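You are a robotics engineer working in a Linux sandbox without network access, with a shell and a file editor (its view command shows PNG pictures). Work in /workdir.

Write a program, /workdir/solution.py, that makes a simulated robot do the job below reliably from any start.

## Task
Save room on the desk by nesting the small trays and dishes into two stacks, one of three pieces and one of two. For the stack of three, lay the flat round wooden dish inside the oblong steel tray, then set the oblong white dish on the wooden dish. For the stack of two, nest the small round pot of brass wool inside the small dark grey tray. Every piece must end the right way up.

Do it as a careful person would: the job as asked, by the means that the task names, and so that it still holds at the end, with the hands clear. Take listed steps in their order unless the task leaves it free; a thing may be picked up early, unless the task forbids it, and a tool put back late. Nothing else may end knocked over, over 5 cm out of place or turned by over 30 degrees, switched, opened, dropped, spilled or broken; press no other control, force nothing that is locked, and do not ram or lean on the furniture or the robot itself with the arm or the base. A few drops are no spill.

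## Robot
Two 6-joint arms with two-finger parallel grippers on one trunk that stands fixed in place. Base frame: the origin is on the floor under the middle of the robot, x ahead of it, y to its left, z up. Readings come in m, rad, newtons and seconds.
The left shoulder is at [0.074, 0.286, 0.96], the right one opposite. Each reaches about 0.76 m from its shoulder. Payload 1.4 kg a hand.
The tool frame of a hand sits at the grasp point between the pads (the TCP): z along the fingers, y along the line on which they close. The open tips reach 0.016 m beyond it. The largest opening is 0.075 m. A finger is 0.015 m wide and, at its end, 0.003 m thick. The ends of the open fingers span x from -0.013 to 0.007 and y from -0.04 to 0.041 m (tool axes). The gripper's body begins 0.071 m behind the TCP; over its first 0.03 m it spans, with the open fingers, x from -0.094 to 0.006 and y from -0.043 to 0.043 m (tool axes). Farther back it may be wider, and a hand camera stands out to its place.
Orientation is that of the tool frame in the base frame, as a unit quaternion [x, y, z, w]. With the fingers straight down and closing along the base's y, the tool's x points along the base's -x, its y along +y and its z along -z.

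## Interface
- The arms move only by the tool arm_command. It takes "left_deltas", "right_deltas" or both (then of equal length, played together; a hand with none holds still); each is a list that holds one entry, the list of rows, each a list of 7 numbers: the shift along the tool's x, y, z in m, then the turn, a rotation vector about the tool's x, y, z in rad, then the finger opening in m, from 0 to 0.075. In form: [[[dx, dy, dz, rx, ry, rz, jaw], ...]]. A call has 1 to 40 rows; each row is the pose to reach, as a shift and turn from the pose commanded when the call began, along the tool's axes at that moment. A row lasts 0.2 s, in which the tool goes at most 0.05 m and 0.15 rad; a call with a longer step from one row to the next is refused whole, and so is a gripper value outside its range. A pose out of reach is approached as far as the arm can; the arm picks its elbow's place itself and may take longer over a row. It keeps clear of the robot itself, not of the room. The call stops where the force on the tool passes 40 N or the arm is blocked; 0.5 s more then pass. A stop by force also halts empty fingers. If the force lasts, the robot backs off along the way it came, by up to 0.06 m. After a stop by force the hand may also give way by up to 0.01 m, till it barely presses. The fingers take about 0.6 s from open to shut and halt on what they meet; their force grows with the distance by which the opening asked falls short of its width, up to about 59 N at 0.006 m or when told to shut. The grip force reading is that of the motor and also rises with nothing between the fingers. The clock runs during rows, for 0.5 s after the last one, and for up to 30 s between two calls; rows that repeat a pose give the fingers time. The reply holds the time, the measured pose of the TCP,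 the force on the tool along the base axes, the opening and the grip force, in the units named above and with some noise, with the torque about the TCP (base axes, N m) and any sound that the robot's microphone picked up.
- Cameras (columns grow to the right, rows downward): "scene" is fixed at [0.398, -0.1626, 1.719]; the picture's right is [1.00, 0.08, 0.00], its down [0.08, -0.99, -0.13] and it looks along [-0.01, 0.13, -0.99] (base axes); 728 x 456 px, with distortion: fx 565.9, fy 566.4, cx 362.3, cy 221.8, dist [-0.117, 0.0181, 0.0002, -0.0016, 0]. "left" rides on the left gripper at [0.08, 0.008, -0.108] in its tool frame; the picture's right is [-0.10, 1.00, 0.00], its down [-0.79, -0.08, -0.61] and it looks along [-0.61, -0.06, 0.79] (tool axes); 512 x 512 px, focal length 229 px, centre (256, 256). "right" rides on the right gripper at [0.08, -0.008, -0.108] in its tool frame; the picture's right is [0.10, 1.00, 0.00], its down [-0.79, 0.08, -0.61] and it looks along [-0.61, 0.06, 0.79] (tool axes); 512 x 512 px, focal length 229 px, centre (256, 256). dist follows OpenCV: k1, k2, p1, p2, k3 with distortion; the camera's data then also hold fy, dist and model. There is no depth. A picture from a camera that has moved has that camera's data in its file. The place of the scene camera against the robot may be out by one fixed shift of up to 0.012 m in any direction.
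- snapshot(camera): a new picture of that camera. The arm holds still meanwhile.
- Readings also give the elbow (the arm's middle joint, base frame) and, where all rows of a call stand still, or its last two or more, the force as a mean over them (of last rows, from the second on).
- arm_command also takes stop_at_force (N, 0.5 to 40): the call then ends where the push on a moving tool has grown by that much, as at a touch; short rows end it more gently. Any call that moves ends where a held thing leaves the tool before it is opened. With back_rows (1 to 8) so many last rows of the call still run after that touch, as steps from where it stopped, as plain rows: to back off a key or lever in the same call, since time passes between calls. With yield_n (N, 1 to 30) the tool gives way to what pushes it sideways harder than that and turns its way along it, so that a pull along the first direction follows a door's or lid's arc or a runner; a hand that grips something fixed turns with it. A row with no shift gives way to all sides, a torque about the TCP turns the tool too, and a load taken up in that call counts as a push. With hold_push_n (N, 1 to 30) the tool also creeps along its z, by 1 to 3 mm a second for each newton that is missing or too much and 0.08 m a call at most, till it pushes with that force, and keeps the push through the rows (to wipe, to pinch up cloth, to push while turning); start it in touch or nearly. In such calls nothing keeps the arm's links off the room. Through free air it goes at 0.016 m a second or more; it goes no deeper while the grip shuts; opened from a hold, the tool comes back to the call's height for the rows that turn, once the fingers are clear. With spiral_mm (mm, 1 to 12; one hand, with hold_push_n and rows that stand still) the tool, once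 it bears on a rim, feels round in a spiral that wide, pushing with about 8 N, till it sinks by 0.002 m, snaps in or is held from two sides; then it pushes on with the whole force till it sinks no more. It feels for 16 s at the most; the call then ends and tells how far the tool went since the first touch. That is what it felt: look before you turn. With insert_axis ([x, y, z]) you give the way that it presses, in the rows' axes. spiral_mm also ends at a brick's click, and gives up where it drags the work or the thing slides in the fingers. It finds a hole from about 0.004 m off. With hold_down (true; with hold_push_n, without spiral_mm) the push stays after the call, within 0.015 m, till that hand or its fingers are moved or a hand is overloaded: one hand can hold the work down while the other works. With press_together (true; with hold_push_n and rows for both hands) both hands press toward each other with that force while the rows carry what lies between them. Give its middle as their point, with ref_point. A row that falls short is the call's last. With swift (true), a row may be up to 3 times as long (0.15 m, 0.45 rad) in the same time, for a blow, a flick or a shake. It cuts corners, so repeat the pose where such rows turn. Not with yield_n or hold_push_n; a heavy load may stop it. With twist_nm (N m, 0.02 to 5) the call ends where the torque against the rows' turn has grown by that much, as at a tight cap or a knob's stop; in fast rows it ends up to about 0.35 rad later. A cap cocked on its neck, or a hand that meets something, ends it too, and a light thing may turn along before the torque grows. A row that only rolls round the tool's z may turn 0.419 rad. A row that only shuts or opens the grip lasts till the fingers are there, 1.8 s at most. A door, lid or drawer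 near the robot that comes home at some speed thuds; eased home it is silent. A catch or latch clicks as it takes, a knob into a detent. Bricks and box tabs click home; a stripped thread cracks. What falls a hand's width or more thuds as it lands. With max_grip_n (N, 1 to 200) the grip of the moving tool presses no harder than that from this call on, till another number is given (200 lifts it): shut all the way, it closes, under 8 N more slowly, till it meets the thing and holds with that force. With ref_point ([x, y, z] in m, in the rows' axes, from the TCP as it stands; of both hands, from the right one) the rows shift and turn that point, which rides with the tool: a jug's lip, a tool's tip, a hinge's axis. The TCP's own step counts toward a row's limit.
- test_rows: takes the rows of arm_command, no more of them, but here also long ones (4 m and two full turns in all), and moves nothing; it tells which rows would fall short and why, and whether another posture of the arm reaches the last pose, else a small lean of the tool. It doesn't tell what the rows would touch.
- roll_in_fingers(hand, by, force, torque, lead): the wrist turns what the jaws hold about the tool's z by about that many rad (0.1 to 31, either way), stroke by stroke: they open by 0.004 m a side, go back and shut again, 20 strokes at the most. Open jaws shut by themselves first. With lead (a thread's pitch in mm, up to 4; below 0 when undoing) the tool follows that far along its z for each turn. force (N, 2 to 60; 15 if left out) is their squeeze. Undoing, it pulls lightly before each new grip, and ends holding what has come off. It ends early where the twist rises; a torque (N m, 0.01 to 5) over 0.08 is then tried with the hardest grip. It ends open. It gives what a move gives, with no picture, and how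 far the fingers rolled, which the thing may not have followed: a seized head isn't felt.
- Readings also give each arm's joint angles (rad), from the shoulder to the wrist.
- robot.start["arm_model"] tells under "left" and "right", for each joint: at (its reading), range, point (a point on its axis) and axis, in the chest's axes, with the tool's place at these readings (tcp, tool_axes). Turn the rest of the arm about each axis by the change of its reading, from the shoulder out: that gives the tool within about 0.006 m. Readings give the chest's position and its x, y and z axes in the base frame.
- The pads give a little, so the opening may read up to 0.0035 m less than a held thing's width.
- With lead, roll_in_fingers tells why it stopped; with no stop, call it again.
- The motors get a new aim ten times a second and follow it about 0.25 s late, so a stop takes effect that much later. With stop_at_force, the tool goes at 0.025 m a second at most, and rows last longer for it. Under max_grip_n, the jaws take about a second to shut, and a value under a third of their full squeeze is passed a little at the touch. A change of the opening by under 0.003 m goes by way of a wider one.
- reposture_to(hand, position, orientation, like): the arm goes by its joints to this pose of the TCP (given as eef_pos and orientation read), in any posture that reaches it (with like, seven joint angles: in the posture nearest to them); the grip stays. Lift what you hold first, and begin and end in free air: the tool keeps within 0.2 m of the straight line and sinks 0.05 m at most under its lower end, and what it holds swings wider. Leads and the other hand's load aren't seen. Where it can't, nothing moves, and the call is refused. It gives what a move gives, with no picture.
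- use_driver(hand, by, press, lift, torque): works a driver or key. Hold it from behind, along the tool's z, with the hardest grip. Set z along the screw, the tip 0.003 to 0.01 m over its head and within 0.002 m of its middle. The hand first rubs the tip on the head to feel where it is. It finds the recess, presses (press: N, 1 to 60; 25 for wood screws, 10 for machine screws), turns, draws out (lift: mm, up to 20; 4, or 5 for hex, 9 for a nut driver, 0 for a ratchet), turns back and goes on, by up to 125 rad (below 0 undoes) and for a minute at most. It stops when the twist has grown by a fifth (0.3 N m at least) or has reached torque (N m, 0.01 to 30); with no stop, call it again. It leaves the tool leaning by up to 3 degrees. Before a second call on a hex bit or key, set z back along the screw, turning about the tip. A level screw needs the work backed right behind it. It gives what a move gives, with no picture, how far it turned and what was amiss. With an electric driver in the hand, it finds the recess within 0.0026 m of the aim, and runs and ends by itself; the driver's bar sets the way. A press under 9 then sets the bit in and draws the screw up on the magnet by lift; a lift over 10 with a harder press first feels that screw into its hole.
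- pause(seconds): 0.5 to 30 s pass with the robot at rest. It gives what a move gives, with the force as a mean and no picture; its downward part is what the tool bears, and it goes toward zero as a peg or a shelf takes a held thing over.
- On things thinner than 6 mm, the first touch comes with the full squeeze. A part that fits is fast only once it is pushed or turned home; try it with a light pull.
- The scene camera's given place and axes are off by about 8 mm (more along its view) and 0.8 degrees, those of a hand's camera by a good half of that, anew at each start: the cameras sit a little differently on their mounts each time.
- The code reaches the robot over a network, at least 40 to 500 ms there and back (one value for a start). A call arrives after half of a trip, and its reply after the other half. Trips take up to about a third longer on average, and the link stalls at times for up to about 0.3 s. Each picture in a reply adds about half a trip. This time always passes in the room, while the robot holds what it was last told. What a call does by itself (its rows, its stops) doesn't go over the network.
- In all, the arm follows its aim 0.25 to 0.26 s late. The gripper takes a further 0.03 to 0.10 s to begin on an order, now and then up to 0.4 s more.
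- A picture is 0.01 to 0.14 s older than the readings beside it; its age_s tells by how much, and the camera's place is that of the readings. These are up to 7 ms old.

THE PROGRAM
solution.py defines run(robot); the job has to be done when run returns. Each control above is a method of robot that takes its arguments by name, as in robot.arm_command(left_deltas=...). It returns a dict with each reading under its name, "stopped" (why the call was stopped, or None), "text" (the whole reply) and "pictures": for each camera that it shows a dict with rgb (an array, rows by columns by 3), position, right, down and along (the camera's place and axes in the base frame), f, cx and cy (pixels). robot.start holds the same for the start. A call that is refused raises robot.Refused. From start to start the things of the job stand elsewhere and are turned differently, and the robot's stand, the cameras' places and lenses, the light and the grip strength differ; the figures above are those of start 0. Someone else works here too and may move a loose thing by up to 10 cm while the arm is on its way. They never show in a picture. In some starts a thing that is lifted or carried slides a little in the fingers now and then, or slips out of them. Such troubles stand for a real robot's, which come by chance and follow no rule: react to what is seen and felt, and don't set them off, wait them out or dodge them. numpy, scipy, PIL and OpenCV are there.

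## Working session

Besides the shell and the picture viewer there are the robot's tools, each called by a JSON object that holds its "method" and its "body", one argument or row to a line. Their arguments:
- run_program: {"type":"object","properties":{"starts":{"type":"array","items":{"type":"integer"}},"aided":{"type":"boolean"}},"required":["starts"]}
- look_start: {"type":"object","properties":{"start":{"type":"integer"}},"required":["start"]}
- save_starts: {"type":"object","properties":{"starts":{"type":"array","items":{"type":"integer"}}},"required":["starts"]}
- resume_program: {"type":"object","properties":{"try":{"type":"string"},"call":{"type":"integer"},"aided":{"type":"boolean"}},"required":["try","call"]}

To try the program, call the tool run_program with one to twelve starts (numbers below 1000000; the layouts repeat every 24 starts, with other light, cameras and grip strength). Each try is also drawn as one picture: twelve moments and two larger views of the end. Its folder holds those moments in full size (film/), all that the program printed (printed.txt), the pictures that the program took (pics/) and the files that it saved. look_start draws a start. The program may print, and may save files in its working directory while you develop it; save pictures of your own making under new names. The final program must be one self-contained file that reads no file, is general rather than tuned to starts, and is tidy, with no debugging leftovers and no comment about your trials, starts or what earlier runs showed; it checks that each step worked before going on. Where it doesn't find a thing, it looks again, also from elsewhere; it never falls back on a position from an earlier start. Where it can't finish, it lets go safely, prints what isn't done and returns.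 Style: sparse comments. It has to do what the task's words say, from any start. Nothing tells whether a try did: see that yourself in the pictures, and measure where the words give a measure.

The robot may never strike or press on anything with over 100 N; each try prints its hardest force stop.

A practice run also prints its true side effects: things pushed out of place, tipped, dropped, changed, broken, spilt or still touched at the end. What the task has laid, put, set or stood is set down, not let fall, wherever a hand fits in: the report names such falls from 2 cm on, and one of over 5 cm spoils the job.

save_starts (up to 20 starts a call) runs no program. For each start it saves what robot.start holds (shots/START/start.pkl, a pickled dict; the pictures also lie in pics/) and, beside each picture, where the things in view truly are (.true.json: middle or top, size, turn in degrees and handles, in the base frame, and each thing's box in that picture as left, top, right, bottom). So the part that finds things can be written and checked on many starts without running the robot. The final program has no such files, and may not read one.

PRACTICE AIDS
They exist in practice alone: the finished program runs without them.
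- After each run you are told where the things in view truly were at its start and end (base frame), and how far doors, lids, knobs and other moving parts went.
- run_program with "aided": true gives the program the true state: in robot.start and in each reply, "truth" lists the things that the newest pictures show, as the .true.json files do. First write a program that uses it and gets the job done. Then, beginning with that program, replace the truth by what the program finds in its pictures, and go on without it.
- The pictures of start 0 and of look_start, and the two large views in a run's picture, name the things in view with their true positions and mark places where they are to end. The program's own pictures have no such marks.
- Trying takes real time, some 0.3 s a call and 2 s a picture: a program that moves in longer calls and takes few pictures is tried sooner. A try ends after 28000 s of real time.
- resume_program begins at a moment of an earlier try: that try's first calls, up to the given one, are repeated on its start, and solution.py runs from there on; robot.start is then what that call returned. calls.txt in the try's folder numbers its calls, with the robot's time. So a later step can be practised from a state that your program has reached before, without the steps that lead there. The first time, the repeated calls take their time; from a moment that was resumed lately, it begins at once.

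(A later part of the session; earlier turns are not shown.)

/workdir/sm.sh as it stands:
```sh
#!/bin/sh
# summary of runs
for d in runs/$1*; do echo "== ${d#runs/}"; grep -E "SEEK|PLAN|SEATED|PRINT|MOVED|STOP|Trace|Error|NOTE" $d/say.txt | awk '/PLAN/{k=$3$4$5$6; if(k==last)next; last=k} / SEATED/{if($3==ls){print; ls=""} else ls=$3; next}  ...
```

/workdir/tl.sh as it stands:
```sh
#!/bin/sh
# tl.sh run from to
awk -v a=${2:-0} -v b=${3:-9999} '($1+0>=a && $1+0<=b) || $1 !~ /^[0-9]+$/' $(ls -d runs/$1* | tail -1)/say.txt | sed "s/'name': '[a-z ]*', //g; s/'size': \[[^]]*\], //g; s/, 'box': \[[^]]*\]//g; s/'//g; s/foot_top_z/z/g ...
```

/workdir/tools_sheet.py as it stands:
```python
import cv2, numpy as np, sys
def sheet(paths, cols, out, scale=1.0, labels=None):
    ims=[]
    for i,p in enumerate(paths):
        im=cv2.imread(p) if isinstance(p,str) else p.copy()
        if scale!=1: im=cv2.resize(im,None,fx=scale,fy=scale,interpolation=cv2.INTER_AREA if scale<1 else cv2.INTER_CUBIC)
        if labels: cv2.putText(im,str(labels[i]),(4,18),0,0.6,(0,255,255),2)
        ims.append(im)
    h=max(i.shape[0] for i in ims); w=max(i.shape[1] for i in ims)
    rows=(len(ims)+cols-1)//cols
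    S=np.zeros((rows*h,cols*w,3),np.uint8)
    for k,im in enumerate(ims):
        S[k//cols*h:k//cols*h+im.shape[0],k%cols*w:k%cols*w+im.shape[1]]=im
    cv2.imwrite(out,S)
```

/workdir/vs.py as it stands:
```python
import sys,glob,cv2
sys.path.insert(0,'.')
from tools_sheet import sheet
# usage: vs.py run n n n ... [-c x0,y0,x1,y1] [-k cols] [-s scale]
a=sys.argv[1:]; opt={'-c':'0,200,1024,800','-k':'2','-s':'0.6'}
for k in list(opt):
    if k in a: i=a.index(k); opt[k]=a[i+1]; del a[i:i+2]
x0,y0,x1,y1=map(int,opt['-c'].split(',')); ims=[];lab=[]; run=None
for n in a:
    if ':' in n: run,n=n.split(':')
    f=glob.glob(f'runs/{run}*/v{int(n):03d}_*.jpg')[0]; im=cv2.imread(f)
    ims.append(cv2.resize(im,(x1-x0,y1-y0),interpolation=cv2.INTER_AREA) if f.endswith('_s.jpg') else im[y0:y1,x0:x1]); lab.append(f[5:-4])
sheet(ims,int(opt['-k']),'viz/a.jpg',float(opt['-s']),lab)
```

{"method": "run_program", "body": {
  "starts": [1012,1013,1014,1015,1016,1017,1018,1019,1020,1021,1022,1023],
  "aided": false
}}

```text
start 1012: the program ran to its end; ended at 243 s after 137 calls; force stops 0; side effects: none; picture: runs/036_start1012/film.png
truly, at the start (base frame, m): small wooden dish middle [0.67, -0.202, 0.753], turned -106.0 degrees; steel rod tray middle [0.532, 0.054, 0.76], turned 145.0 degrees; weighing dish middle [0.332, 0.075, 0.757], turned -144.0 degrees; brass wool tip cleaner middle [0.462, -0.093, 0.76], turned 35.0 degrees; small grey tray middle [0.606, -0.111, 0.757], turned 166.0 degrees; rechargeable battery middle [0.177, 0.247, 0.757], turned -45.0 degrees; rechargeable battery middle [0.212, 0.283, 0.757], turned -45.0 degrees; rechargeable battery middle [0.248, 0.318, 0.757], turned -45.0 degrees; solder wire reel middle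 [0.385, 0.322, 0.764], turned -45.0 degrees; small copper square middle [0.52, 0.279, 0.764], turned -37.0 degrees; heatproof tile middle [0.52, 0.279, 0.756], turned -45.0 degrees; soldering iron lead middle [0.364, 0.443, 0.757]
truly, at the end (base frame, m): steel rod tray middle [0.53, 0.051, 0.76], turned 145.0 degrees; weighing dish middle [0.535, 0.05, 0.771], turned 145.0 degrees; brass wool tip cleaner middle [0.606, -0.112, 0.764], turned 44.0 degrees; small grey tray middle [0.606, -0.111, 0.757], turned 166.0 degrees; soldering iron lead middle [0.364, 0.443, 0.757]; rechargeable battery middle [0.248, 0.318, 0.757], turned -45.0 degrees; solder wire reel middle [0.385, 0.322, 0.764], turned -45.0 degrees; soldering heat dial middle [0.43, 0.563, 0.79], turned to 0.0 degrees (shut 0.0, open 240.0); rechargeable battery middle [0.212, 0.283, 0.757], turned -45.0 degrees; soldering station switch middle [0.471, 0.535, 0.786], turned to -11.0 degrees (shut -11.0, open 11.0); soldering iron middle [0.539, 0.487, 0.788], turned -45.0 degrees; rechargeable battery middle [0.177, 0.247, 0.757], turned -45.0 degrees; soldering iron rest middle [0.52, 0.47, 0.772], turned -45.0 degrees; soldering station middle [0.491, 0.605, 0.797], turned -45.0 degrees; small copper square middle [0.52, 0.279, 0.764], turned -37.0 degrees; heatproof tile middle [0.52, 0.279, 0.756], turned -45.0 degrees
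truly, parts that move: soldering heat dial turns from 0 (shut) to 240 (open) degrees: 0 at the start, 0 to 0 on the way, 0 at the end; soldering station switch turns from -11 (shut) to 11 (open) degrees: -11 at the start, -11 to -11 on the way, -11 at the end
Setback: the right arm was stopped (stopped in row 10 (right hand): the held thing left the tool; the commanded pose is now the measured one).
Setback: the brass wool pot slipped.
Both stacks are done.

start 1013: the program ran to its end; ended at 171 s after 95 calls; force stops 0; side effects: none; picture: runs/036_start1013/film.png
truly, at the start (base frame, m): small wooden dish middle [0.578, -0.24, 0.753], turned -175.0 degrees; steel rod tray middle [0.453, 0.127, 0.76], turned -45.0 degrees; weighing dish middle [0.285, 0.083, 0.757], turned 91.0 degrees; brass wool tip cleaner middle [0.496, -0.116, 0.76], turned -57.0 degrees; small grey tray middle [0.552, -0.009, 0.757], turned -18.0 degrees; small copper square middle [0.449, 0.35, 0.764], turned -37.0 degrees; solder wire reel middle [0.315, 0.392, 0.764], turned -45.0 degrees; heatproof tile middle [0.449, 0.35, 0.756], turned -45.0 degrees; rechargeable battery middle [0.177, 0.389, 0.757], turned -45.0 degrees; mobile phone middle [0.633, 0.159, 0.754], turned -52.0 degrees; soldering iron lead middle [0.294, 0.513, 0.757]; photos disc middle [0.704, 0.053, 0.756], turned -25.0 degrees; photos disc holder middle [0.704, 0.053, 0.754], turned -38.0 degrees
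truly, at the end (base frame, m): steel rod tray middle [0.452, 0.128, 0.76], turned -45.0 degrees; weighing dish middle [0.454, 0.125, 0.771], turned 135.0 degrees; brass wool tip cleaner middle [0.551, -0.01, 0.764], turned -50.0 degrees; small grey tray middle [0.552, -0.009, 0.757], turned -18.0 degrees; solder wire reel middle [0.315, 0.392, 0.764], turned -45.0 degrees; soldering iron lead middle [0.294, 0.513, 0.757]; rechargeable battery middle [0.177, 0.389, 0.757], turned -45.0 degrees; small copper square middle [0.449, 0.35, 0.764], turned -37.0 degrees; soldering iron middle [0.468, 0.557, 0.788], turned -45.0 degrees; heatproof tile middle [0.449, 0.35, 0.756], turned -45.0 degrees; soldering station switch middle [0.4, 0.605, 0.786], turned to -11.0 degrees (shut -11.0, open 11.0); soldering iron rest middle [0.449, 0.541, 0.772], turned -45.0 degrees; soldering heat dial middle [0.359, 0.634, 0.79], turned to 0.0 degrees (shut 0.0, open 240.0); soldering station middle [0.421, 0.675, 0.797], turned -45.0 degrees; battery charger middle [0.612, 0.499, 0.763], turned -45.0 degrees; battery charger plug middle [0.653, 0.639, 0.842], turned -45.0 degrees
truly, parts that move: soldering heat dial turns from 0 (shut) to 240 (open) degrees: 0 at the start, 0 to 0 on the way, 0 at the end; soldering station switch turns from -11 (shut) to 11 (open) degrees: -11 at the start, -11 to -11 on the way, -11 at the end
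Both stacks are done.

start 1014: the program ran to its end; ended at 208 s after 98 calls; force stops 0; side effects: none; picture: runs/036_start1014/film.png
truly, at the start (base frame, m): small wooden dish middle [0.604, -0.16, 0.753], turned -88.0 degrees; steel rod tray middle [0.559, 0.092, 0.76], turned -45.0 degrees; weighing dish middle [0.407, 0.197, 0.757], turned -145.0 degrees; brass wool tip cleaner middle [0.501, -0.013, 0.76], turned 135.0 degrees; small grey tray middle [0.686, -0.049, 0.757], turned -45.0 degrees; rechargeable battery middle [0.212, 0.283, 0.757], turned -45.0 degrees; rechargeable battery middle [0.247, 0.318, 0.757], turned -45.0 degrees; rechargeable battery middle [0.283, 0.354, 0.757], turned -45.0 degrees; solder wire reel middle [0.421, 0.357, 0.764], turned -45.0 degrees; small copper square middle [0.555, 0.315, 0.764], turned -37.0 degrees; heatproof tile middle [0.555, 0.315, 0.756], turned -45.0 degrees; soldering iron lead middle [0.4, 0.478, 0.757]
truly, at the end (base frame, m): small wooden dish middle [0.552, 0.087, 0.757], turned -63.0 degrees; steel rod tray middle [0.556, 0.09, 0.76], turned -45.0 degrees; weighing dish middle [0.561, 0.091, 0.771], turned 135.0 degrees; brass wool tip cleaner middle [0.687, -0.049, 0.764], turned 123.0 degrees; small grey tray middle [0.686, -0.049, 0.757], turned -45.0 degrees; rechargeable battery middle [0.283, 0.354, 0.757], turned -45.0 degrees; soldering iron lead middle [0.4, 0.478, 0.757]; solder wire reel middle [0.421, 0.357, 0.764], turned -45.0 degrees; rechargeable battery middle [0.247, 0.318, 0.757], turned -45.0 degrees; rechargeable battery middle [0.212, 0.283, 0.757], turned -45.0 degrees; soldering heat dial middle [0.465, 0.599, 0.79], turned to 0.0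 degrees (shut 0.0, open 240.0); soldering station switch middle [0.506, 0.57, 0.786], turned to -11.0 degrees (shut -11.0, open 11.0); soldering iron middle [0.574, 0.522, 0.788], turned -45.0 degrees; soldering iron rest middle [0.555, 0.506, 0.772], turned -45.0 degrees; small copper square middle [0.555, 0.315, 0.764], turned -37.0 degrees; heatproof tile middle [0.555, 0.315, 0.756], turned -45.0 degrees
truly, parts that move: soldering heat dial turns from 0 (shut) to 240 (open) degrees: 0 at the start, 0 to 0 on the way, 0 at the end; soldering station switch turns from -11 (shut) to 11 (open) degrees: -11 at the start, -11 to -11 on the way, -11 at the end
Both stacks are done.

start 1015: the program ran to its end; ended at 209 s after 97 calls; force stops 0; side effects: none; picture: runs/036_start1015/film.png
truly, at the start (base frame, m): small wooden dish middle [0.601, -0.232, 0.753], turned 72.0 degrees; steel rod tray middle [0.48, 0.067, 0.76], turned 153.0 degrees; weighing dish middle [0.327, 0.116, 0.757], turned -153.0 degrees; brass wool tip cleaner middle [0.502, -0.177, 0.76], turned 21.0 degrees; small grey tray middle [0.607, -0.061, 0.757], turned -74.0 degrees; rechargeable battery middle [0.177, 0.247, 0.757], turned -45.0 degrees; rechargeable battery middle [0.212, 0.283, 0.757], turned -45.0 degrees; solder wire reel middle [0.385, 0.322, 0.764], turned -45.0 degrees; rechargeable battery middle [0.248, 0.318, 0.757], turned -45.0 degrees; small copper square middle [0.52, 0.279, 0.764], turned -37.0 degrees; heatproof tile middle [0.52, 0.279, 0.756], turned -45.0 degrees; soldering iron lead middle [0.364, 0.443, 0.757]; soldering iron middle [0.539, 0.487, 0.788], turned -45.0 degrees; mobile phone middle [0.704, 0.088, 0.754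], turned -52.0 degrees
truly, at the end (base frame, m): steel rod tray middle [0.478, 0.064, 0.76], turned 153.0 degrees; weighing dish middle [0.483, 0.062, 0.771], turned 152.0 degrees; brass wool tip cleaner middle [0.607, -0.061, 0.764], turned 44.0 degrees; small grey tray middle [0.607, -0.061, 0.757], turned -74.0 degrees; soldering iron lead middle [0.364, 0.443, 0.757]; solder wire reel middle [0.385, 0.322, 0.764], turned -45.0 degrees; rechargeable battery middle [0.248, 0.318, 0.757], turned -45.0 degrees; soldering heat dial middle [0.43, 0.563, 0.79], turned to 0.0 degrees (shut 0.0, open 240.0); soldering station switch middle [0.471, 0.535, 0.786], turned to -11.0 degrees (shut -11.0, open 11.0); rechargeable battery middle [0.212, 0.283, 0.757], turned -45.0 degrees; soldering iron middle [0.539, 0.487, 0.788], turned -45.0 degrees; rechargeable battery middle [0.177, 0.247, 0.757], turned -45.0 degrees; soldering iron rest middle [0.52, 0.47, 0.772], turned -45.0 degrees; soldering station middle [0.491, 0.605, 0.797], turned -45.0 degrees; small copper square middle [0.52, 0.279, 0.764], turned -37.0 degrees; heatproof tile middle [0.52, 0.279, 0.756], turned -45.0 degrees
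truly, parts that move: soldering heat dial turns from 0 (shut) to 240 (open) degrees: 0 at the start, 0 to 0 on the way, 0 at the end; soldering station switch turns from -11 (shut) to 11 (open) degrees: -11 at the start, -11 to -11 on the way, -11 at the end
Both stacks are done.

start 1016: the program ran to its end; ended at 189 s after 96 calls; force stops 0; side effects: none; picture: runs/036_start1016/film.png
truly, at the start (base frame, m): small wooden dish middle [0.598, -0.205, 0.753], turned -125.0 degrees; steel rod tray middle [0.396, 0.082, 0.76], turned 152.0 degrees; weighing dish middle [0.243, 0.048, 0.757], turned 119.0 degrees; brass wool tip cleaner middle [0.362, -0.076, 0.76], turned -157.0 degrees; small grey tray middle [0.531, -0.103, 0.757], turned 20.0 degrees; small copper square middle [0.414, 0.315, 0.764], turned -37.0 degrees; heatproof tile middle [0.414, 0.315, 0.756], turned -45.0 degrees; solder wire reel middle [0.279, 0.357, 0.764], turned -45.0 degrees; mobile phone middle [0.598, 0.124, 0.754], turned -52.0 degrees; soldering iron lead middle [0.258, 0.478, 0.757]; soldering iron middle [0.433, 0.522, 0.788], turned -45.0 degrees; photos disc middle [0.668, 0.018, 0.756], turned -25.0 degrees; photos disc holder middle [0.668, 0.018, 0.754], turned -38.0 degrees
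truly, at the end (base frame, m): steel rod tray middle [0.396, 0.082, 0.76], turned 152.0 degrees; weighing dish middle [0.399, 0.08, 0.771], turned 152.0 degrees; brass wool tip cleaner middle [0.532, -0.103, 0.764], turned -126.0 degrees; small grey tray middle [0.531, -0.102, 0.757], turned 20.0 degrees; solder wire reel middle [0.279, 0.357, 0.764], turned -45.0 degrees; soldering iron middle [0.433, 0.522, 0.788], turned -45.0 degrees; soldering iron lead middle [0.258, 0.478, 0.757]; small copper square middle [0.414, 0.315, 0.764], turned -37.0 degrees; soldering iron rest middle [0.414, 0.506, 0.772], turned -45.0 degrees; heatproof tile middle [0.414, 0.315, 0.756], turned -45.0 degrees; rechargeable battery middle [0.141, 0.353, 0.757], turned -45.0 degrees; soldering station middle [0.385, 0.64, 0.797], turned -45.0 degrees; battery charger middle [0.576, 0.463, 0.763], turned -45.0 degrees; battery charger cord middle [0.618, 0.558, 0.768]
truly, parts that move: soldering station switch turns from -11 (shut) to 11 (open) degrees: -11 at the start, -11 to -11 on the way, -11 at the end; soldering heat dial turns from 0 (shut) to 240 (open) degrees: 0 at the start, 0 to 0 on the way, 0 at the end
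Both stacks are done.

start 1017: the program ran to its end; ended at 253 s after 113 calls; force stops 0; side effects: none; picture: runs/036_start1017/film.png
truly, at the start (base frame, m): small wooden dish middle [0.581, -0.201, 0.753], turned 9.0 degrees; steel rod tray middle [0.488, 0.092, 0.76], turned -45.0 degrees; weighing dish middle [0.374, 0.031, 0.757], turned -129.0 degrees; brass wool tip cleaner middle [0.511, -0.109, 0.76], turned -93.0 degrees; small grey tray middle [0.621, -0.079, 0.757], turned -33.0 degrees; solder wire reel middle [0.35, 0.357, 0.764], turned -45.0 degrees; rechargeable battery middle [0.177, 0.318, 0.757], turned -45.0 degrees; small copper square middle [0.484, 0.315, 0.764], turned -37.0 degrees; heatproof tile middle [0.484, 0.315, 0.756], turned -45.0 degrees; rechargeable battery middle [0.212, 0.354, 0.757], turned -45.0 degrees; mobile phone middle [0.668, 0.124, 0.754], turned -52.0 degrees; soldering iron lead middle [0.329, 0.478, 0.757]
truly, at the end (base frame, m): steel rod tray middle [0.487, 0.093, 0.76], turned -45.0 degrees; weighing dish middle [0.489, 0.091, 0.771], turned -45.0 degrees; brass wool tip cleaner middle [0.625, -0.078, 0.764], turned -94.0 degrees; small grey tray middle [0.621, -0.079, 0.757], turned -33.0 degrees; solder wire reel middle [0.35, 0.357, 0.764], turned -45.0 degrees; soldering iron lead middle [0.329, 0.478, 0.757]; rechargeable battery middle [0.212, 0.354, 0.757], turned -45.0 degrees; rechargeable battery middle [0.177, 0.318, 0.757], turned -45.0 degrees; soldering iron middle [0.503, 0.522, 0.788], turned -45.0 degrees; soldering station switch middle [0.435, 0.57, 0.786], turned to -11.0 degrees (shut -11.0, open 11.0); small copper square middle [0.484, 0.315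, 0.764], turned -37.0 degrees; soldering iron rest middle [0.484, 0.506, 0.772], turned -45.0 degrees; heatproof tile middle [0.484, 0.315, 0.756], turned -45.0 degrees; soldering station middle [0.456, 0.64, 0.797], turned -45.0 degrees; battery charger middle [0.647, 0.463, 0.763], turned -45.0 degrees; copper pyramid frame middle [0.09, 0.741, 0.809], turned -45.0 degrees
truly, parts that move: soldering heat dial turns from 0 (shut) to 240 (open) degrees: 0 at the start, 0 to 0 on the way, 0 at the end; soldering station switch turns from -11 (shut) to 11 (open) degrees: -11 at the start, -11 to -11 on the way, -11 at the end
Both stacks are done.

start 1018: the program ran to its end; ended at 180 s after 99 calls; force stops 0; side effects: none; picture: runs/036_start1018/film.png
truly, at the start (base frame, m): small wooden dish middle [0.581, -0.163, 0.753], turned 93.0 degrees; steel rod tray middle [0.434, 0.031, 0.76], turned -131.0 degrees; weighing dish middle [0.262, 0.122, 0.757], turned 63.0 degrees; brass wool tip cleaner middle [0.493, -0.073, 0.76], turned 95.0 degrees; small grey tray middle [0.588, -0.027, 0.757], turned 145.0 degrees; small copper square middle [0.449, 0.35, 0.764], turned -37.0 degrees; heatproof tile middle [0.449, 0.35, 0.756], turned -45.0 degrees; solder wire reel middle [0.315, 0.392, 0.764], turned -45.0 degrees; mobile phone middle [0.633, 0.159, 0.754], turned -52.0 degrees; photos disc middle [0.704, 0.053, 0.756], turned -25.0 degrees; photos disc holder middle [0.704, 0.053, 0.754], turned -38.0 degrees; soldering iron lead middle [0.294, 0.513, 0.757]
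truly, at the end (base frame, m): small wooden dish middle [0.436, 0.028, 0.758], turned 76.0 degrees; steel rod tray middle [0.438, 0.028, 0.76], turned -131.0 degrees; weighing dish middle [0.435, 0.031, 0.771], turned 49.0 degrees; brass wool tip cleaner middle [0.587, -0.027, 0.764], turned 94.0 degrees; small grey tray middle [0.588, -0.027, 0.757], turned 145.0 degrees; solder wire reel middle [0.315, 0.392, 0.764], turned -45.0 degrees; soldering iron lead middle [0.294, 0.513, 0.757]; rechargeable battery middle [0.177, 0.389, 0.757], turned -45.0 degrees; soldering iron middle [0.468, 0.557, 0.788], turned -45.0 degrees; small copper square middle [0.449, 0.35, 0.764], turned -37.0 degrees; heatproof tile middle [0.449, 0.35, 0.756], turned -45.0 degrees; soldering iron rest middle [0.449, 0.541, 0.772], turned -45.0 degrees; soldering station middle [0.421, 0.675, 0.797], turned -45.0 degrees; battery charger middle [0.612, 0.499, 0.763], turned -45.0 degrees; battery charger plug middle [0.653, 0.639, 0.842], turned -45.0 degrees; soldering station plug middle [0.511, 0.78, 0.842], turned -45.0 degrees
truly, parts that move: soldering station switch turns from -11 (shut) to 11 (open) degrees: -11 at the start, -11 to -11 on the way, -11 at the end; soldering heat dial turns from 0 (shut) to 240 (open) degrees: 0 at the start, 0 to 0 on the way, 0 at the end
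Both stacks are done.

start 1019: the program ran to its end; ended at 183 s after 98 calls; force stops 0; side effects: none; picture: runs/036_start1019/film.png
truly, at the start (base frame, m): small wooden dish middle [0.598, -0.23, 0.753], turned -57.0 degrees; steel rod tray middle [0.445, 0.12, 0.76], turned -44.0 degrees; weighing dish middle [0.284, 0.109, 0.757], turned -38.0 degrees; brass wool tip cleaner middle [0.544, -0.151, 0.76], turned -45.0 degrees; small grey tray middle [0.572, -0.039, 0.757], turned 145.0 degrees; rechargeable battery middle [0.177, 0.318, 0.757], turned -45.0 degrees; rechargeable battery middle [0.212, 0.353, 0.757], turned -45.0 degrees; solder wire reel middle [0.35, 0.357, 0.764], turned -45.0 degrees; small copper square middle [0.484, 0.315, 0.764], turned -37.0 degrees; heatproof tile middle [0.484, 0.315, 0.756], turned -45.0 degrees
truly, at the end (base frame, m): steel rod tray middle [0.445, 0.121, 0.76], turned -44.0 degrees; weighing dish middle [0.45, 0.117, 0.771], turned -44.0 degrees; brass wool tip cleaner middle [0.575, -0.038, 0.764], turned -24.0 degrees; small grey tray middle [0.572, -0.039, 0.757], turned 145.0 degrees; soldering iron lead middle [0.329, 0.478, 0.757]; solder wire reel middle [0.35, 0.357, 0.764], turned -45.0 degrees; rechargeable battery middle [0.212, 0.353, 0.757], turned -45.0 degrees; soldering heat dial middle [0.395, 0.598, 0.79], turned to 0.0 degrees (shut 0.0, open 240.0); soldering iron middle [0.503, 0.522, 0.788], turned -45.0 degrees; soldering station switch middle [0.436, 0.57, 0.786], turned to -11.0 degrees (shut -11.0, open 11.0); rechargeable battery middle [0.177, 0.318, 0.757], turned -45.0 degrees; soldering iron rest middle [0.484, 0.506, 0.772], turned -45.0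 degrees; small copper square middle [0.484, 0.315, 0.764], turned -37.0 degrees; heatproof tile middle [0.484, 0.315, 0.756], turned -45.0 degrees; soldering station middle [0.456, 0.64, 0.797], turned -45.0 degrees; battery charger middle [0.647, 0.463, 0.763], turned -45.0 degrees
truly, parts that move: soldering station switch turns from -11 (shut) to 11 (open) degrees: -11 at the start, -11 to -11 on the way, -11 at the end; soldering heat dial turns from 0 (shut) to 240 (open) degrees: 0 at the start, 0 to 0 on the way, 0 at the end
Both stacks are done.

start 1020: the program ran to its end; ended at 212 s after 123 calls; force stops 0; side effects: none; picture: runs/036_start1020/film.png
truly, at the start (base frame, m): small wooden dish middle [0.556, -0.24, 0.753], turned -70.0 degrees; steel rod tray middle [0.496, 0.113, 0.76], turned -130.0 degrees; weighing dish middle [0.281, 0.105, 0.757], turned -36.0 degrees; brass wool tip cleaner middle [0.416, -0.119, 0.76], turned -146.0 degrees; small grey tray middle [0.549, -0.071, 0.757], turned 115.0 degrees; solder wire reel middle [0.315, 0.322, 0.764], turned -45.0 degrees; small copper square middle [0.449, 0.279, 0.764], turned -37.0 degrees; heatproof tile middle [0.449, 0.279, 0.756], turned -45.0 degrees; rechargeable battery middle [0.177, 0.318, 0.757], turned -45.0 degrees; mobile phone middle [0.633, 0.088, 0.754], turned -52.0 degrees; soldering iron lead middle [0.294, 0.443, 0.757]; soldering iron middle [0.468, 0.487, 0.788], turned -45.0 degrees; soldering iron rest middle [0.449, 0.47, 0.772], turned -45.0 degrees
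truly, at the end (base frame, m): steel rod tray middle [0.496, 0.114, 0.76], turned -130.0 degrees; weighing dish middle [0.498, 0.117, 0.771], turned 50.0 degrees; brass wool tip cleaner middle [0.548, -0.072, 0.764], turned -178.0 degrees; small grey tray middle [0.549, -0.071, 0.757], turned 115.0 degrees; soldering iron lead middle [0.294, 0.443, 0.757]; soldering heat dial middle [0.359, 0.563, 0.79], turned to 0.0 degrees (shut 0.0, open 240.0); solder wire reel middle [0.315, 0.322, 0.764], turned -45.0 degrees; soldering station switch middle [0.4, 0.535, 0.786], turned to -11.0 degrees (shut -11.0, open 11.0); soldering iron middle [0.468, 0.487, 0.788], turned -45.0 degrees; soldering iron rest middle [0.449, 0.47, 0.772], turned -45.0 degrees; rechargeable battery middle [0.177, 0.318, 0.757], turned -45.0 degrees; soldering station middle [0.421, 0.605, 0.797], turned -45.0 degrees; small copper square middle [0.449, 0.279, 0.764], turned -37.0 degrees; heatproof tile middle [0.449, 0.279, 0.756], turned -45.0 degrees; soldering station plug middle [0.511, 0.709, 0.842], turned -45.0 degrees; battery charger middle [0.612, 0.428, 0.763], turned -45.0 degrees
truly, parts that move: soldering heat dial turns from 0 (shut) to 240 (open) degrees: 0 at the start, 0 to 0 on the way, 0 at the end; soldering station switch turns from -11 (shut) to 11 (open) degrees: -11 at the start, -11 to -11 on the way, -11 at the end
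Setback: the white dish does not sit in the fingers as it should.
Both stacks are done.

start 1021: the program ran to its end; ended at 227 s after 104 calls; force stops 0; side effects: none; picture: runs/036_start1021/film.png
truly, at the start (base frame, m): small wooden dish middle [0.552, -0.177, 0.753], turned -56.0 degrees; steel rod tray middle [0.438, 0.106, 0.76], turned -144.0 degrees; weighing dish middle [0.264, 0.153, 0.757], turned -13.0 degrees; brass wool tip cleaner middle [0.496, -0.06, 0.76], turned -19.0 degrees; small grey tray middle [0.615, -0.049, 0.757], turned -45.0 degrees; solder wire reel middle [0.35, 0.357, 0.764], turned -45.0 degrees; small copper square middle [0.484, 0.315, 0.764], turned -37.0 degrees; heatproof tile middle [0.484, 0.315, 0.756], turned -45.0 degrees; rechargeable battery middle [0.177, 0.318, 0.757], turned -45.0 degrees; rechargeable battery middle [0.212, 0.353, 0.757], turned -45.0 degrees; rechargeable battery middle [0.141, 0.283, 0.757], turned -45.0 degrees; soldering iron lead middle [0.329, 0.478, 0.757]; mobile phone middle [0.668, 0.124, 0.754], turned -52.0 degrees; soldering iron middle [0.503, 0.522, 0.788], turned -45.0 degrees; soldering iron rest middle [0.484, 0.506, 0.772], turned -45.0 degrees; soldering station switch middle [0.436, 0.57, 0.786], turned to -11.0 degrees (shut -11.0, open 11.0)
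truly, at the end (base frame, m): steel rod tray middle [0.438, 0.106, 0.76], turned -145.0 degrees; weighing dish middle [0.442, 0.107, 0.771], turned 36.0 degrees; brass wool tip cleaner middle [0.623, -0.048, 0.764], turned -24.0 degrees; small grey tray middle [0.616, -0.049, 0.757], turned -45.0 degrees; soldering iron lead middle [0.329, 0.478, 0.757]; solder wire reel middle [0.35, 0.357, 0.764], turned -45.0 degrees; rechargeable battery middle [0.212, 0.353, 0.757], turned -45.0 degrees; soldering heat dial middle [0.395, 0.598, 0.79], turned to 0.0 degrees (shut 0.0, open 240.0); rechargeable battery middle [0.177, 0.318, 0.757], turned -45.0 degrees; soldering iron middle [0.503, 0.522, 0.788], turned -45.0 degrees; soldering station switch middle [0.436, 0.57, 0.786], turned to -11.0 degrees (shut -11.0, open 11.0); soldering iron rest middle [0.484, 0.506, 0.772], turned -45.0 degrees; rechargeable battery middle [0.141, 0.283, 0.757], turned -45.0 degrees; small copper square middle [0.484, 0.315, 0.764], turned -37.0 degrees; heatproof tile middle [0.484, 0.315, 0.756], turned -45.0 degrees; soldering station middle [0.456, 0.64, 0.797], turned -45.0 degrees
truly, parts that move: soldering station switch turns from -11 (shut) to 11 (open) degrees: -11 at the start, -11 to -11 on the way, -11 at the end; soldering heat dial turns from 0 (shut) to 240 (open) degrees: 0 at the start, 0 to 0 on the way, 0 at the end
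Both stacks are done.

start 1022: the program ran to its end; ended at 189 s after 102 calls; force stops 0; side effects: none; picture: runs/036_start1022/film.png
truly, at the start (base frame, m): small wooden dish middle [0.634, -0.255, 0.753], turned 102.0 degrees; steel rod tray middle [0.499, 0.085, 0.76], turned 127.0 degrees; weighing dish middle [0.332, 0.0, 0.757], turned 127.0 degrees; brass wool tip cleaner middle [0.486, -0.149, 0.76], turned -119.0 degrees; small grey tray middle [0.577, -0.028, 0.757], turned -145.0 degrees; solder wire reel middle [0.35, 0.357, 0.764], turned -45.0 degrees; rechargeable battery middle [0.141, 0.283, 0.757], turned -45.0 degrees; small copper square middle [0.484, 0.315, 0.764], turned -37.0 degrees; rechargeable battery middle [0.177, 0.318, 0.757], turned -45.0 degrees; heatproof tile middle [0.484, 0.315, 0.756], turned -45.0 degrees; rechargeable battery middle [0.212, 0.353, 0.757], turned -45.0 degrees; mobile phone middle [0.668, 0.124, 0.754], turned -52.0 degrees; soldering iron lead middle [0.329, 0.478, 0.757]
truly, at the end (base frame, m): steel rod tray middle [0.499, 0.085, 0.76], turned 127.0 degrees; weighing dish middle [0.501, 0.082, 0.771], turned 127.0 degrees; brass wool tip cleaner middle [0.578, -0.027, 0.764], turned -125.0 degrees; small grey tray middle [0.577, -0.028, 0.757], turned -145.0 degrees; solder wire reel middle [0.35, 0.357, 0.764], turned -45.0 degrees; soldering iron lead middle [0.329, 0.478, 0.757]; rechargeable battery middle [0.212, 0.353, 0.757], turned -45.0 degrees; soldering iron middle [0.503, 0.522, 0.788], turned -45.0 degrees; rechargeable battery middle [0.177, 0.318, 0.757], turned -45.0 degrees; small copper square middle [0.484, 0.315, 0.764], turned -37.0 degrees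; soldering iron rest middle [0.484, 0.506, 0.772], turned -45.0 degrees; heatproof tile middle [0.484, 0.315, 0.756], turned -45.0 degrees; rechargeable battery middle [0.141, 0.283, 0.757], turned -45.0 degrees; soldering station middle [0.456, 0.64, 0.797], turned -45.0 degrees; battery charger middle [0.647, 0.463, 0.763], turned -45.0 degrees
truly, parts that move: top pedestal drawer slides from 0 (shut) to 370 (open) mm: 0 at the start, 0 to 0 on the way, 0 at the end; soldering heat dial turns from 0 (shut) to 240 (open) degrees: 0 at the start, 0 to 0 on the way, 0 at the end; soldering station switch turns from -11 (shut) to 11 (open) degrees: -11 at the start, -11 to -11 on the way, -11 at the end
Both stacks are done.

start 1023: the program ran to its end; ended at 237 s after 127 calls; force stops 0; side effects: none; picture: runs/036_start1023/film.png
truly, at the start (base frame, m): small wooden dish middle [0.577, -0.198, 0.753], turned -104.0 degrees; steel rod tray middle [0.521, 0.045, 0.76], turned 164.0 degrees; weighing dish middle [0.369, 0.163, 0.757], turned -118.0 degrees; brass wool tip cleaner middle [0.411, -0.053, 0.76], turned 173.0 degrees; small grey tray middle [0.651, -0.085, 0.757], turned -45.0 degrees; rechargeable battery middle [0.177, 0.247, 0.757], turned -45.0 degrees; rechargeable battery middle [0.212, 0.283, 0.757], turned -45.0 degrees; rechargeable battery middle [0.248, 0.318, 0.757], turned -45.0 degrees; solder wire reel middle [0.385, 0.322, 0.764], turned -45.0 degrees; small copper square middle [0.52, 0.279, 0.764], turned -37.0 degrees; heatproof tile middle [0.52, 0.279, 0.756], turned -45.0 degrees; soldering iron lead middle [0.364, 0.443, 0.757]; mobile phone middle [0.704, 0.088, 0.754], turned -52.0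 degrees; soldering iron middle [0.539, 0.487, 0.788], turned -45.0 degrees
truly, at the end (base frame, m): steel rod tray middle [0.521, 0.045, 0.76], turned 164.0 degrees; weighing dish middle [0.523, 0.046, 0.771], turned 163.0 degrees; brass wool tip cleaner middle [0.651, -0.087, 0.764], turned 158.0 degrees; small grey tray middle [0.651, -0.085, 0.757], turned -45.0 degrees; soldering iron lead middle [0.364, 0.443, 0.757]; rechargeable battery middle [0.248, 0.318, 0.757], turned -45.0 degrees; solder wire reel middle [0.385, 0.322, 0.764], turned -45.0 degrees; rechargeable battery middle [0.212, 0.283, 0.757], turned -45.0 degrees; rechargeable battery middle [0.177, 0.247, 0.757], turned -45.0 degrees; small copper square middle [0.52, 0.279, 0.764], turned -37.0 degrees; heatproof tile middle [0.52, 0.279, 0.756], turned -45.0 degrees; copper pyramid frame middle [0.125, 0.706, 0.809], turned -45.0 degrees
truly, parts that move: soldering heat dial turns from 0 (shut) to 240 (open) degrees: 0 at the start, 0 to 0 on the way, 0 at the end; soldering station switch turns from -11 (shut) to 11 (open) degrees: -11 at the start, -11 to -11 on the way, -11 at the end
Both stacks are done.
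```

```bash
cd /workdir; N=30 ./sm.sh 036_start1012;  N=30 ./sm.sh 036_start1020; N=30 ./sm.sh 036_start1023; N=30 ./sm.sh 036_start1017; grep -n -B8 -A2 "does not sit" runs/036_start1020/say.txt | cut -c1-190
```

```text
== 036_start1012
 4 wood right t34 c1.60; 6 wood right t38 c1.89; 31 S wood (-0.4,-0.4,4.1) (-2.2,-0.9) ; 34 white left t15 c0.73; 65 S white (-4.8,-2.4,14.7) (5.6,0.2) ; 67 pot right t28 c1.43; 82 STOPPED stopped in row 10 (right hand): the held thing left the tool; the commanded pose is now the measured one; 82 Setback: the right arm was stopped (stopped in row 10 (right hand): the held thing left the tool; the commanded pose; 88 SEEK s pot q1.00 z-1.1 l1 ; 89 pot right t34 c1.75;100 Setback: the brass wool pot slipped.;106 SEEK s pot q1.00 z-0.6 l0 ;107 pot right t28 c1.74;135 S pot (-0.4,0.4,4.1) (-1,0.3) ;137 Both stacks are done.;
== 036_start1020
 4 wood right t34 c2.38; 32 S wood (0.6,-0.6,1.4) (-2.3,-0.8) ; 35 white left t0 c0.19; 51 Setback: the white dish does not sit in the fingers as it should.; 92 S white (5,-0.6,15.4) (-5.5,1.4) ; 94 pot right t22 c0.98;121 S pot (0.8,1.3,3.9) (-0.9,0) ;123 Both stacks are done.;
== 036_start1023
 7 wood right t28 c1.28; 49 S wood (-0.9,0.6,4.4) (-1.5,0.6) ; 52 white left t15 c0.75; 78 UNS white (-2.4,1.8,21.9) (5.7,-0.2) ; 95 S white (-0.8,-2.8,15.2) (5.2,-0.3) ; 97 pot right t38 c2.16; 99 pot right t42 c2.26;125 S pot (-1.4,1.2,4.7) (-0.8,0.2) ;127 Both stacks are done.;
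== 036_start1017
 13 wood right t28 c1.37; 46 S wood (-0.2,2.7,3.8) (-0.2,0.4) ; 49 white left t0 c0.19; 81 S white (-2.2,-0.2,15.2) (-5.6,-1.1) ; 83 pot right t34 c1.74;111 S pot (-2.6,-2.6,4.5) (-1,0.2) ;113 Both stacks are done.;
50- 44   move l to (300.6,137.7,23.0) err (0.2,0.3,-0.4) (0.0,-0.2,-0.1) e1.99 F [-0.6, 0.3, 1.1] open 30.5 contact
51- 45 look l white q0.82 z-0.0 l0.0
52- 46   jaw l 0.0 -> 1.9 50.2 F [-0.9, 0.3, 2.4] z 22.4
53- 47   move l to (301.6,138.9,56.4) err (-0.9,0.9,-2.1) (0.0,-0.0,0.0) e1.96 F [-0.8, -0.5, -2.8] open 1.9 
54- 48 look l white q0.64 z29.7 l0.3 grip(0.5,-34.9,24.6)
55- 49   move l to (300.7,139.8,58.9) err (-0.5,0.1,-0.6) (0.1,0.1,0.0) e1.96 F [-1.8, 1.7, -1.0] open 1.9 
56- 50   move l to (415.4,191.1,65.1) err (-0.0,1.6,-0.8) (-0.3,-0.2,0.2) e1.71 F [-2.8, 0.4, 0.2] open 1.9 
57- 51 look l wood q0.62 z3.5 l3.4|white MISSING|steel q0.88 z-0.0 l0.0
58: 51 PRINT Setback: the white dish does not sit in the fingers as it should.
59- 52   move l to (301.9,138.4,58.6) err (0.9,0.0,-1.0) (0.1,-0.2,0.1) e1.95 F [4.2, -1.2, -0.8] open 1.9 
60- 53 look l white q0.73 z33.0 l0.3 grip(0.3,-34.8,24.5)
```

```bash
cd /workdir && W=150 ./tl.sh 036_start1020 50 66;  W=150 ./tl.sh 036_start1023 1 22; W=150 ./tl.sh 036_start1023 70 84; W=150 ./tl.sh 036_start1017 1 13; ls runs/036_start1020/v05* runs/036_start1023/v07*; python vs.py 036_start1020:48 51 53 -c 0,200,1024,900 -k 3 -s 0.55
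```

```text
 50   move l to (415.4,191.1,65.1) err (-0.0,1.6,-0.8) (-0.3,-0.2,0.2) e1.71 F [-2.8, 0.4, 0.2] open 1.9 
 51 look l wood q0.62 z3.5 l3.4|white MISSING|steel q0.88 z-0.0 l0.0
 51 PRINT Setback: the white dish does not sit in the fingers as it should.
 52   move l to (301.9,138.4,58.6) err (0.9,0.0,-1.0) (0.1,-0.2,0.1) e1.95 F [4.2, -1.2, -0.8] open 1.9 
 53 look l white q0.73 z33.0 l0.3 grip(0.3,-34.8,24.5)
 54   move l to (301.8,138.3,24.5) err (-0.1,1.3,0.7) (0.1,-0.1,0.0) e1.99 F [0.9, 0.7, 3.3] open 1.9 contact
 55   jaw l 6.9 -> 8.0 0.0 F [-1.6, 1.5, 0.9] z 22.9
 56   move l to (301.7,139.5,55.2) err (1.5,-0.4,0.1) (0.1,0.3,0.1) e1.94 F [-0.1, 0.0, -3.2] open 8.0 
 57   jaw l 75.0 -> 74.8 0.0 F [3.1, -1.3, -1.3] z 58.0
 58   move l to (305.4,137.3,113.0) err (-0.6,0.6,0.5) (0.0,-0.0,-0.1) e1.85 F [-0.6, 0.7, -1.3] open 74.8 
 59   move l to (300.0,420.0,250.0) err (-1.0,-0.1,3.7) (0.3,-0.7,-0.2) e1.55 F [-2.5, -1.0, -1.1] open 74.8 
 60 look s wood q0.73 z3.7 l3.5|pot q0.98 z-0.0 l0.0|white q0.98 z0.1 l0.6|steel q0.99 z-0.0 l0.0|grey q0.98 z0.0 l0.0
 61 look s wood q0.77 z3.8 l3.6|pot|white|steel|grey
 61 PLAN white  left tilt 0 family 2 cost 0.44
 62   move l to (299.8,140.0,172.8) err (-3.1,-0.2,-2.1) (0.4,0.7,0.3) e1.73 F [-2.6, 2.0, 0.1] open 74.8 
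 63 look l white q0.96 z0.9 l0.3
 63 PLAN white  left tilt 0 family 2 cost 0.44
 64   move l to (300.7,139.8,103.9) err (0.8,-0.3,1.1) (-0.1,-0.5,-0.1) e1.88 F [-0.9, -0.1, 1.0] open 74.8 
 65 look l white q0.93 z0.8 l0.2
 66   move l to (300.8,139.8,63.6) err (-0.1,-0.1,-0.1) (-0.2,-0.1,0.1) e1.95 F [-0.9, -0.1, 1.8] open 29.9 
  1   move l to (300.0,420.0,250.0) err (0.1,6.7,-0.9) (0.3,0.2,-0.1) e1.57 F [-1.3, 0.0, -1.4] open 75.2 
  2   move r to (300.0,-450.0,230.0) err (1.5,-0.4,-1.1) (0.1,-0.0,0.2) e1.59 F [-4.9, 1.9, -2.1] open 74.9 
  3 look s pot q1.00 z0.0 l0.0|white q0.98 z-0.0 l0.0|steel MISSING|grey q0.92 z0.0 l0.0
  4   move l to (360.0,100.0,170.0) err (-5.1,0.5,-1.9) (0.2,1.0,-0.4) e1.85 F [-2.3, 2.1, 0.8] open 75.2 
  5 look l pot|white|steel q0.95 z-0.0 l0.0
  6   move l to (300.0,420.0,250.0) err (-3.1,-2.2,4.0) (-0.2,-1.0,0.4) e1.58 F [-3.9, -2.1, -1.6] open 75.2 
  7 look s wood q0.73 z0.0 l0.0|pot|white|steel|grey
  7 PLAN wood  right tilt 28 family 0 cost 1.28
  8   move r to (536.0,-206.0,156.2) err (-1.3,-1.0,0.3) (0.4,0.0,-0.4) e1.42 F [-6.6, -1.6, -0.5] open 74.9 
  9 look r wood q0.85 z0.0 l0.0|grey
  9 PLAN wood  right tilt 28 family 0 cost 1.33
 10   move r to (552.8,-202.6,90.3) err (-0.5,-2.2,-1.0) (-0.0,0.5,0.0) e1.42 F [-6.8, -1.4, -1.0] open 74.9 
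 11 look r wood q0.80 z0.0 l0.0|grey
 12   move r to (562.1,-200.8,52.6) err (-0.6,1.2,0.3) (-0.2,-0.0,0.1) e1.42 F [-4.5, 0.1, 0.7] open 70.2 
 13 look r wood q0.70 z-0.0 l0.0|grey
 14   move r to (550.4,-202.7,97.3) err (-0.4,1.1,-3.0) (-0.3,0.1,0.2) e1.43 F [1.9, -0.4, -1.6] open 70.2 
 15   move r to (543.1,-151.6,156.2) err (0.3,0.1,0.4) (-0.1,0.2,0.2) e1.24 F [-0.4, -0.6, -1.9] open 74.8 
 16 look r wood q0.80 z0.0 l0.0|steel|grey
 16 PLAN wood  right tilt 28 family 0 cost 1.30
 17   move r to (559.5,-150.3,90.3) err (-1.3,-1.2,4.2) (0.1,-0.3,-0.0) e1.33 F [-0.6, -0.2, 1.1] open 74.8 
 18 look r wood q0.78 z0.0 l0.0|grey
 19   move r to (568.4,-147.5,52.6) err (-4.1,-0.1,-1.7) (-0.1,0.2,0.0) e1.32 F [-4.9, -0.4, 2.1] open 70.1 
 20 look r wood q0.76 z0.0 l0.0|grey
 21   move r to (572.6,-146.5,35.7) err (0.4,-0.1,-0.3) (-0.1,0.4,0.0) e1.28 F [-5.1, -1.2, 1.9] open 70.1 
 22   move r to (577.5,-145.0,15.0) err (3.2,0.4,2.3) (0.1,-0.5,-0.1) e1.26 F [-2.9, -0.4, 1.6] open 70.1 contact
 70   move l to (529.2,77.8,62.9) err (2.0,2.6,1.6) (-0.1,-0.1,0.5) e0.98 F [-3.9, 2.0, -1.3] open 1.7 
 71 look l white q0.73 z39.6 l6.1 grip(1.6,-35.9,24.7)|steel q0.86 z-0.1 l0.0|grey
 72   move l to (529.3,77.9,57.5) err (-0.3,0.1,1.8) (0.2,-0.0,-0.2) e1.00 F [0.7, -0.6, 1.1] open 1.7 
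 73 look l white q0.73 z36.0 l6.1 grip(1.4,-35.7,24.6)|steel q0.81 z-0.1 l0.0
 74   move l to (529.4,77.8,44.1) err (-2.3,0.6,1.7) (-0.1,0.5,0.2) e1.03 F [-5.2, 3.0, 2.2] open 1.7 contact
 75 look l white q0.68 z22.3 l5.7 grip(1.4,-35.7,24.3)|steel q0.69 z-0.1 l0.0|grey
 76   move l to (529.7,77.7,37.8) err (-2.7,0.2,7.7) (0.1,0.4,0.1) e1.01 F [-6.1, 2.5, 3.8] open 1.7 contact
 77   move l to (529.7,77.7,33.8) err (-2.8,0.7,11.2) (-0.2,0.3,0.2) e1.03 F [-0.5, -0.8, 5.6] open 1.7 contact
 78 look l white q0.71 z21.9 l5.7 grip(1.3,-35.7,23.8)|steel q0.69 z-0.1 l0.0|grey
 78 UNSEATED white (-2.4,1.8,21.9) (5.7,-0.2) yaw 0.3 
 79   move l to (526.9,77.3,59.6) err (0.4,0.1,1.9) (-0.2,-0.2,-0.1) e1.00 F [-0.7, -0.2, -2.9] open 1.7 
 80   move l to (529.8,77.7,61.6) err (0.1,0.1,0.3) (0.1,0.2,0.3) e0.97 F [-5.8, 3.0, -0.3] open 1.7 
 81 look l white q0.74 z38.4 l5.5 grip(1.4,-35.7,24.4)|steel q0.76 z-0.1 l0.0|grey
 82   move l to (529.6,77.8,57.0) err (-2.1,-0.0,-1.3) (-0.0,0.2,-0.2) e1.02 F [5.5, -2.8, -0.8] open 1.7 
 83   move l to (529.6,77.8,57.0) err (-1.7,0.1,-2.8) (-0.0,0.2,0.0) e1.02 F [-7.0, 3.6, -0.1] open 1.7 
 84 look l white q0.67 z30.9 l5.9 grip(1.4,-35.6,24.5)|steel q0.82 z-0.1 l0.0
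  1   move l to (300.0,420.0,250.0) err (-0.4,1.3,0.4) (0.4,0.3,-0.1) e1.58 F [-4.2, -1.2, -2.2] open 75.2 
  2   move r to (300.0,-450.0,230.0) err (-1.6,-2.3,-0.9) (0.4,0.2,0.1) e1.60 F [-4.5, 2.4, -2.1] open 74.9 
  3 look s pot q1.00 z-0.0 l0.0|white q0.99 z-0.0 l0.0|steel q0.98 z0.0 l0.0|grey q0.99 z0.0 l0.0
  4 look s wood MISSING|pot|white|steel|grey
  5   move l to (360.0,100.0,170.0) err (-3.0,-0.2,-2.9) (-0.0,0.5,-0.4) e1.86 F [-3.0, 2.3, -0.6] open 75.2 
  6 look l wood MISSING|white|steel
  7   move l to (300.0,420.0,250.0) err (-1.3,1.3,3.6) (0.4,-0.2,0.2) e1.61 F [-5.4, -4.2, -4.1] open 75.2 
  8   move r to (380.0,-150.0,170.0) err (-2.1,3.9,1.0) (0.3,-0.2,0.2) e1.90 F [0.8, -0.2, 1.5] open 74.9 
  9 look r wood MISSING|pot|white|steel
 10   move r to (300.0,-450.0,230.0) err (-0.8,0.7,-0.0) (0.4,-0.2,-0.4) e1.59 F [-3.1, 1.9, -1.1] open 74.9 
 11   move r to (540.0,-240.0,170.0) err (0.0,-0.3,1.3) (-0.2,-0.1,-0.1) e1.21 F [-6.2, -0.4, -1.2] open 74.9 
 12 look r wood q0.70 z0.0 l0.0|pot|grey
 13   move r to (300.0,-450.0,230.0) err (1.4,-3.1,-3.9) (0.4,0.4,-0.0) e1.59 F [1.0, -1.3, -0.9] open 74.9 
 13 PLAN wood  right tilt 28 family 0 cost 1.37
runs/036_start1020/v051_l.jpg
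runs/036_start1020/v053_l.jpg
runs/036_start1023/v071_l.jpg
runs/036_start1023/v073_l.jpg
runs/036_start1023/v075_l.jpg
runs/036_start1023/v078_l.jpg
```

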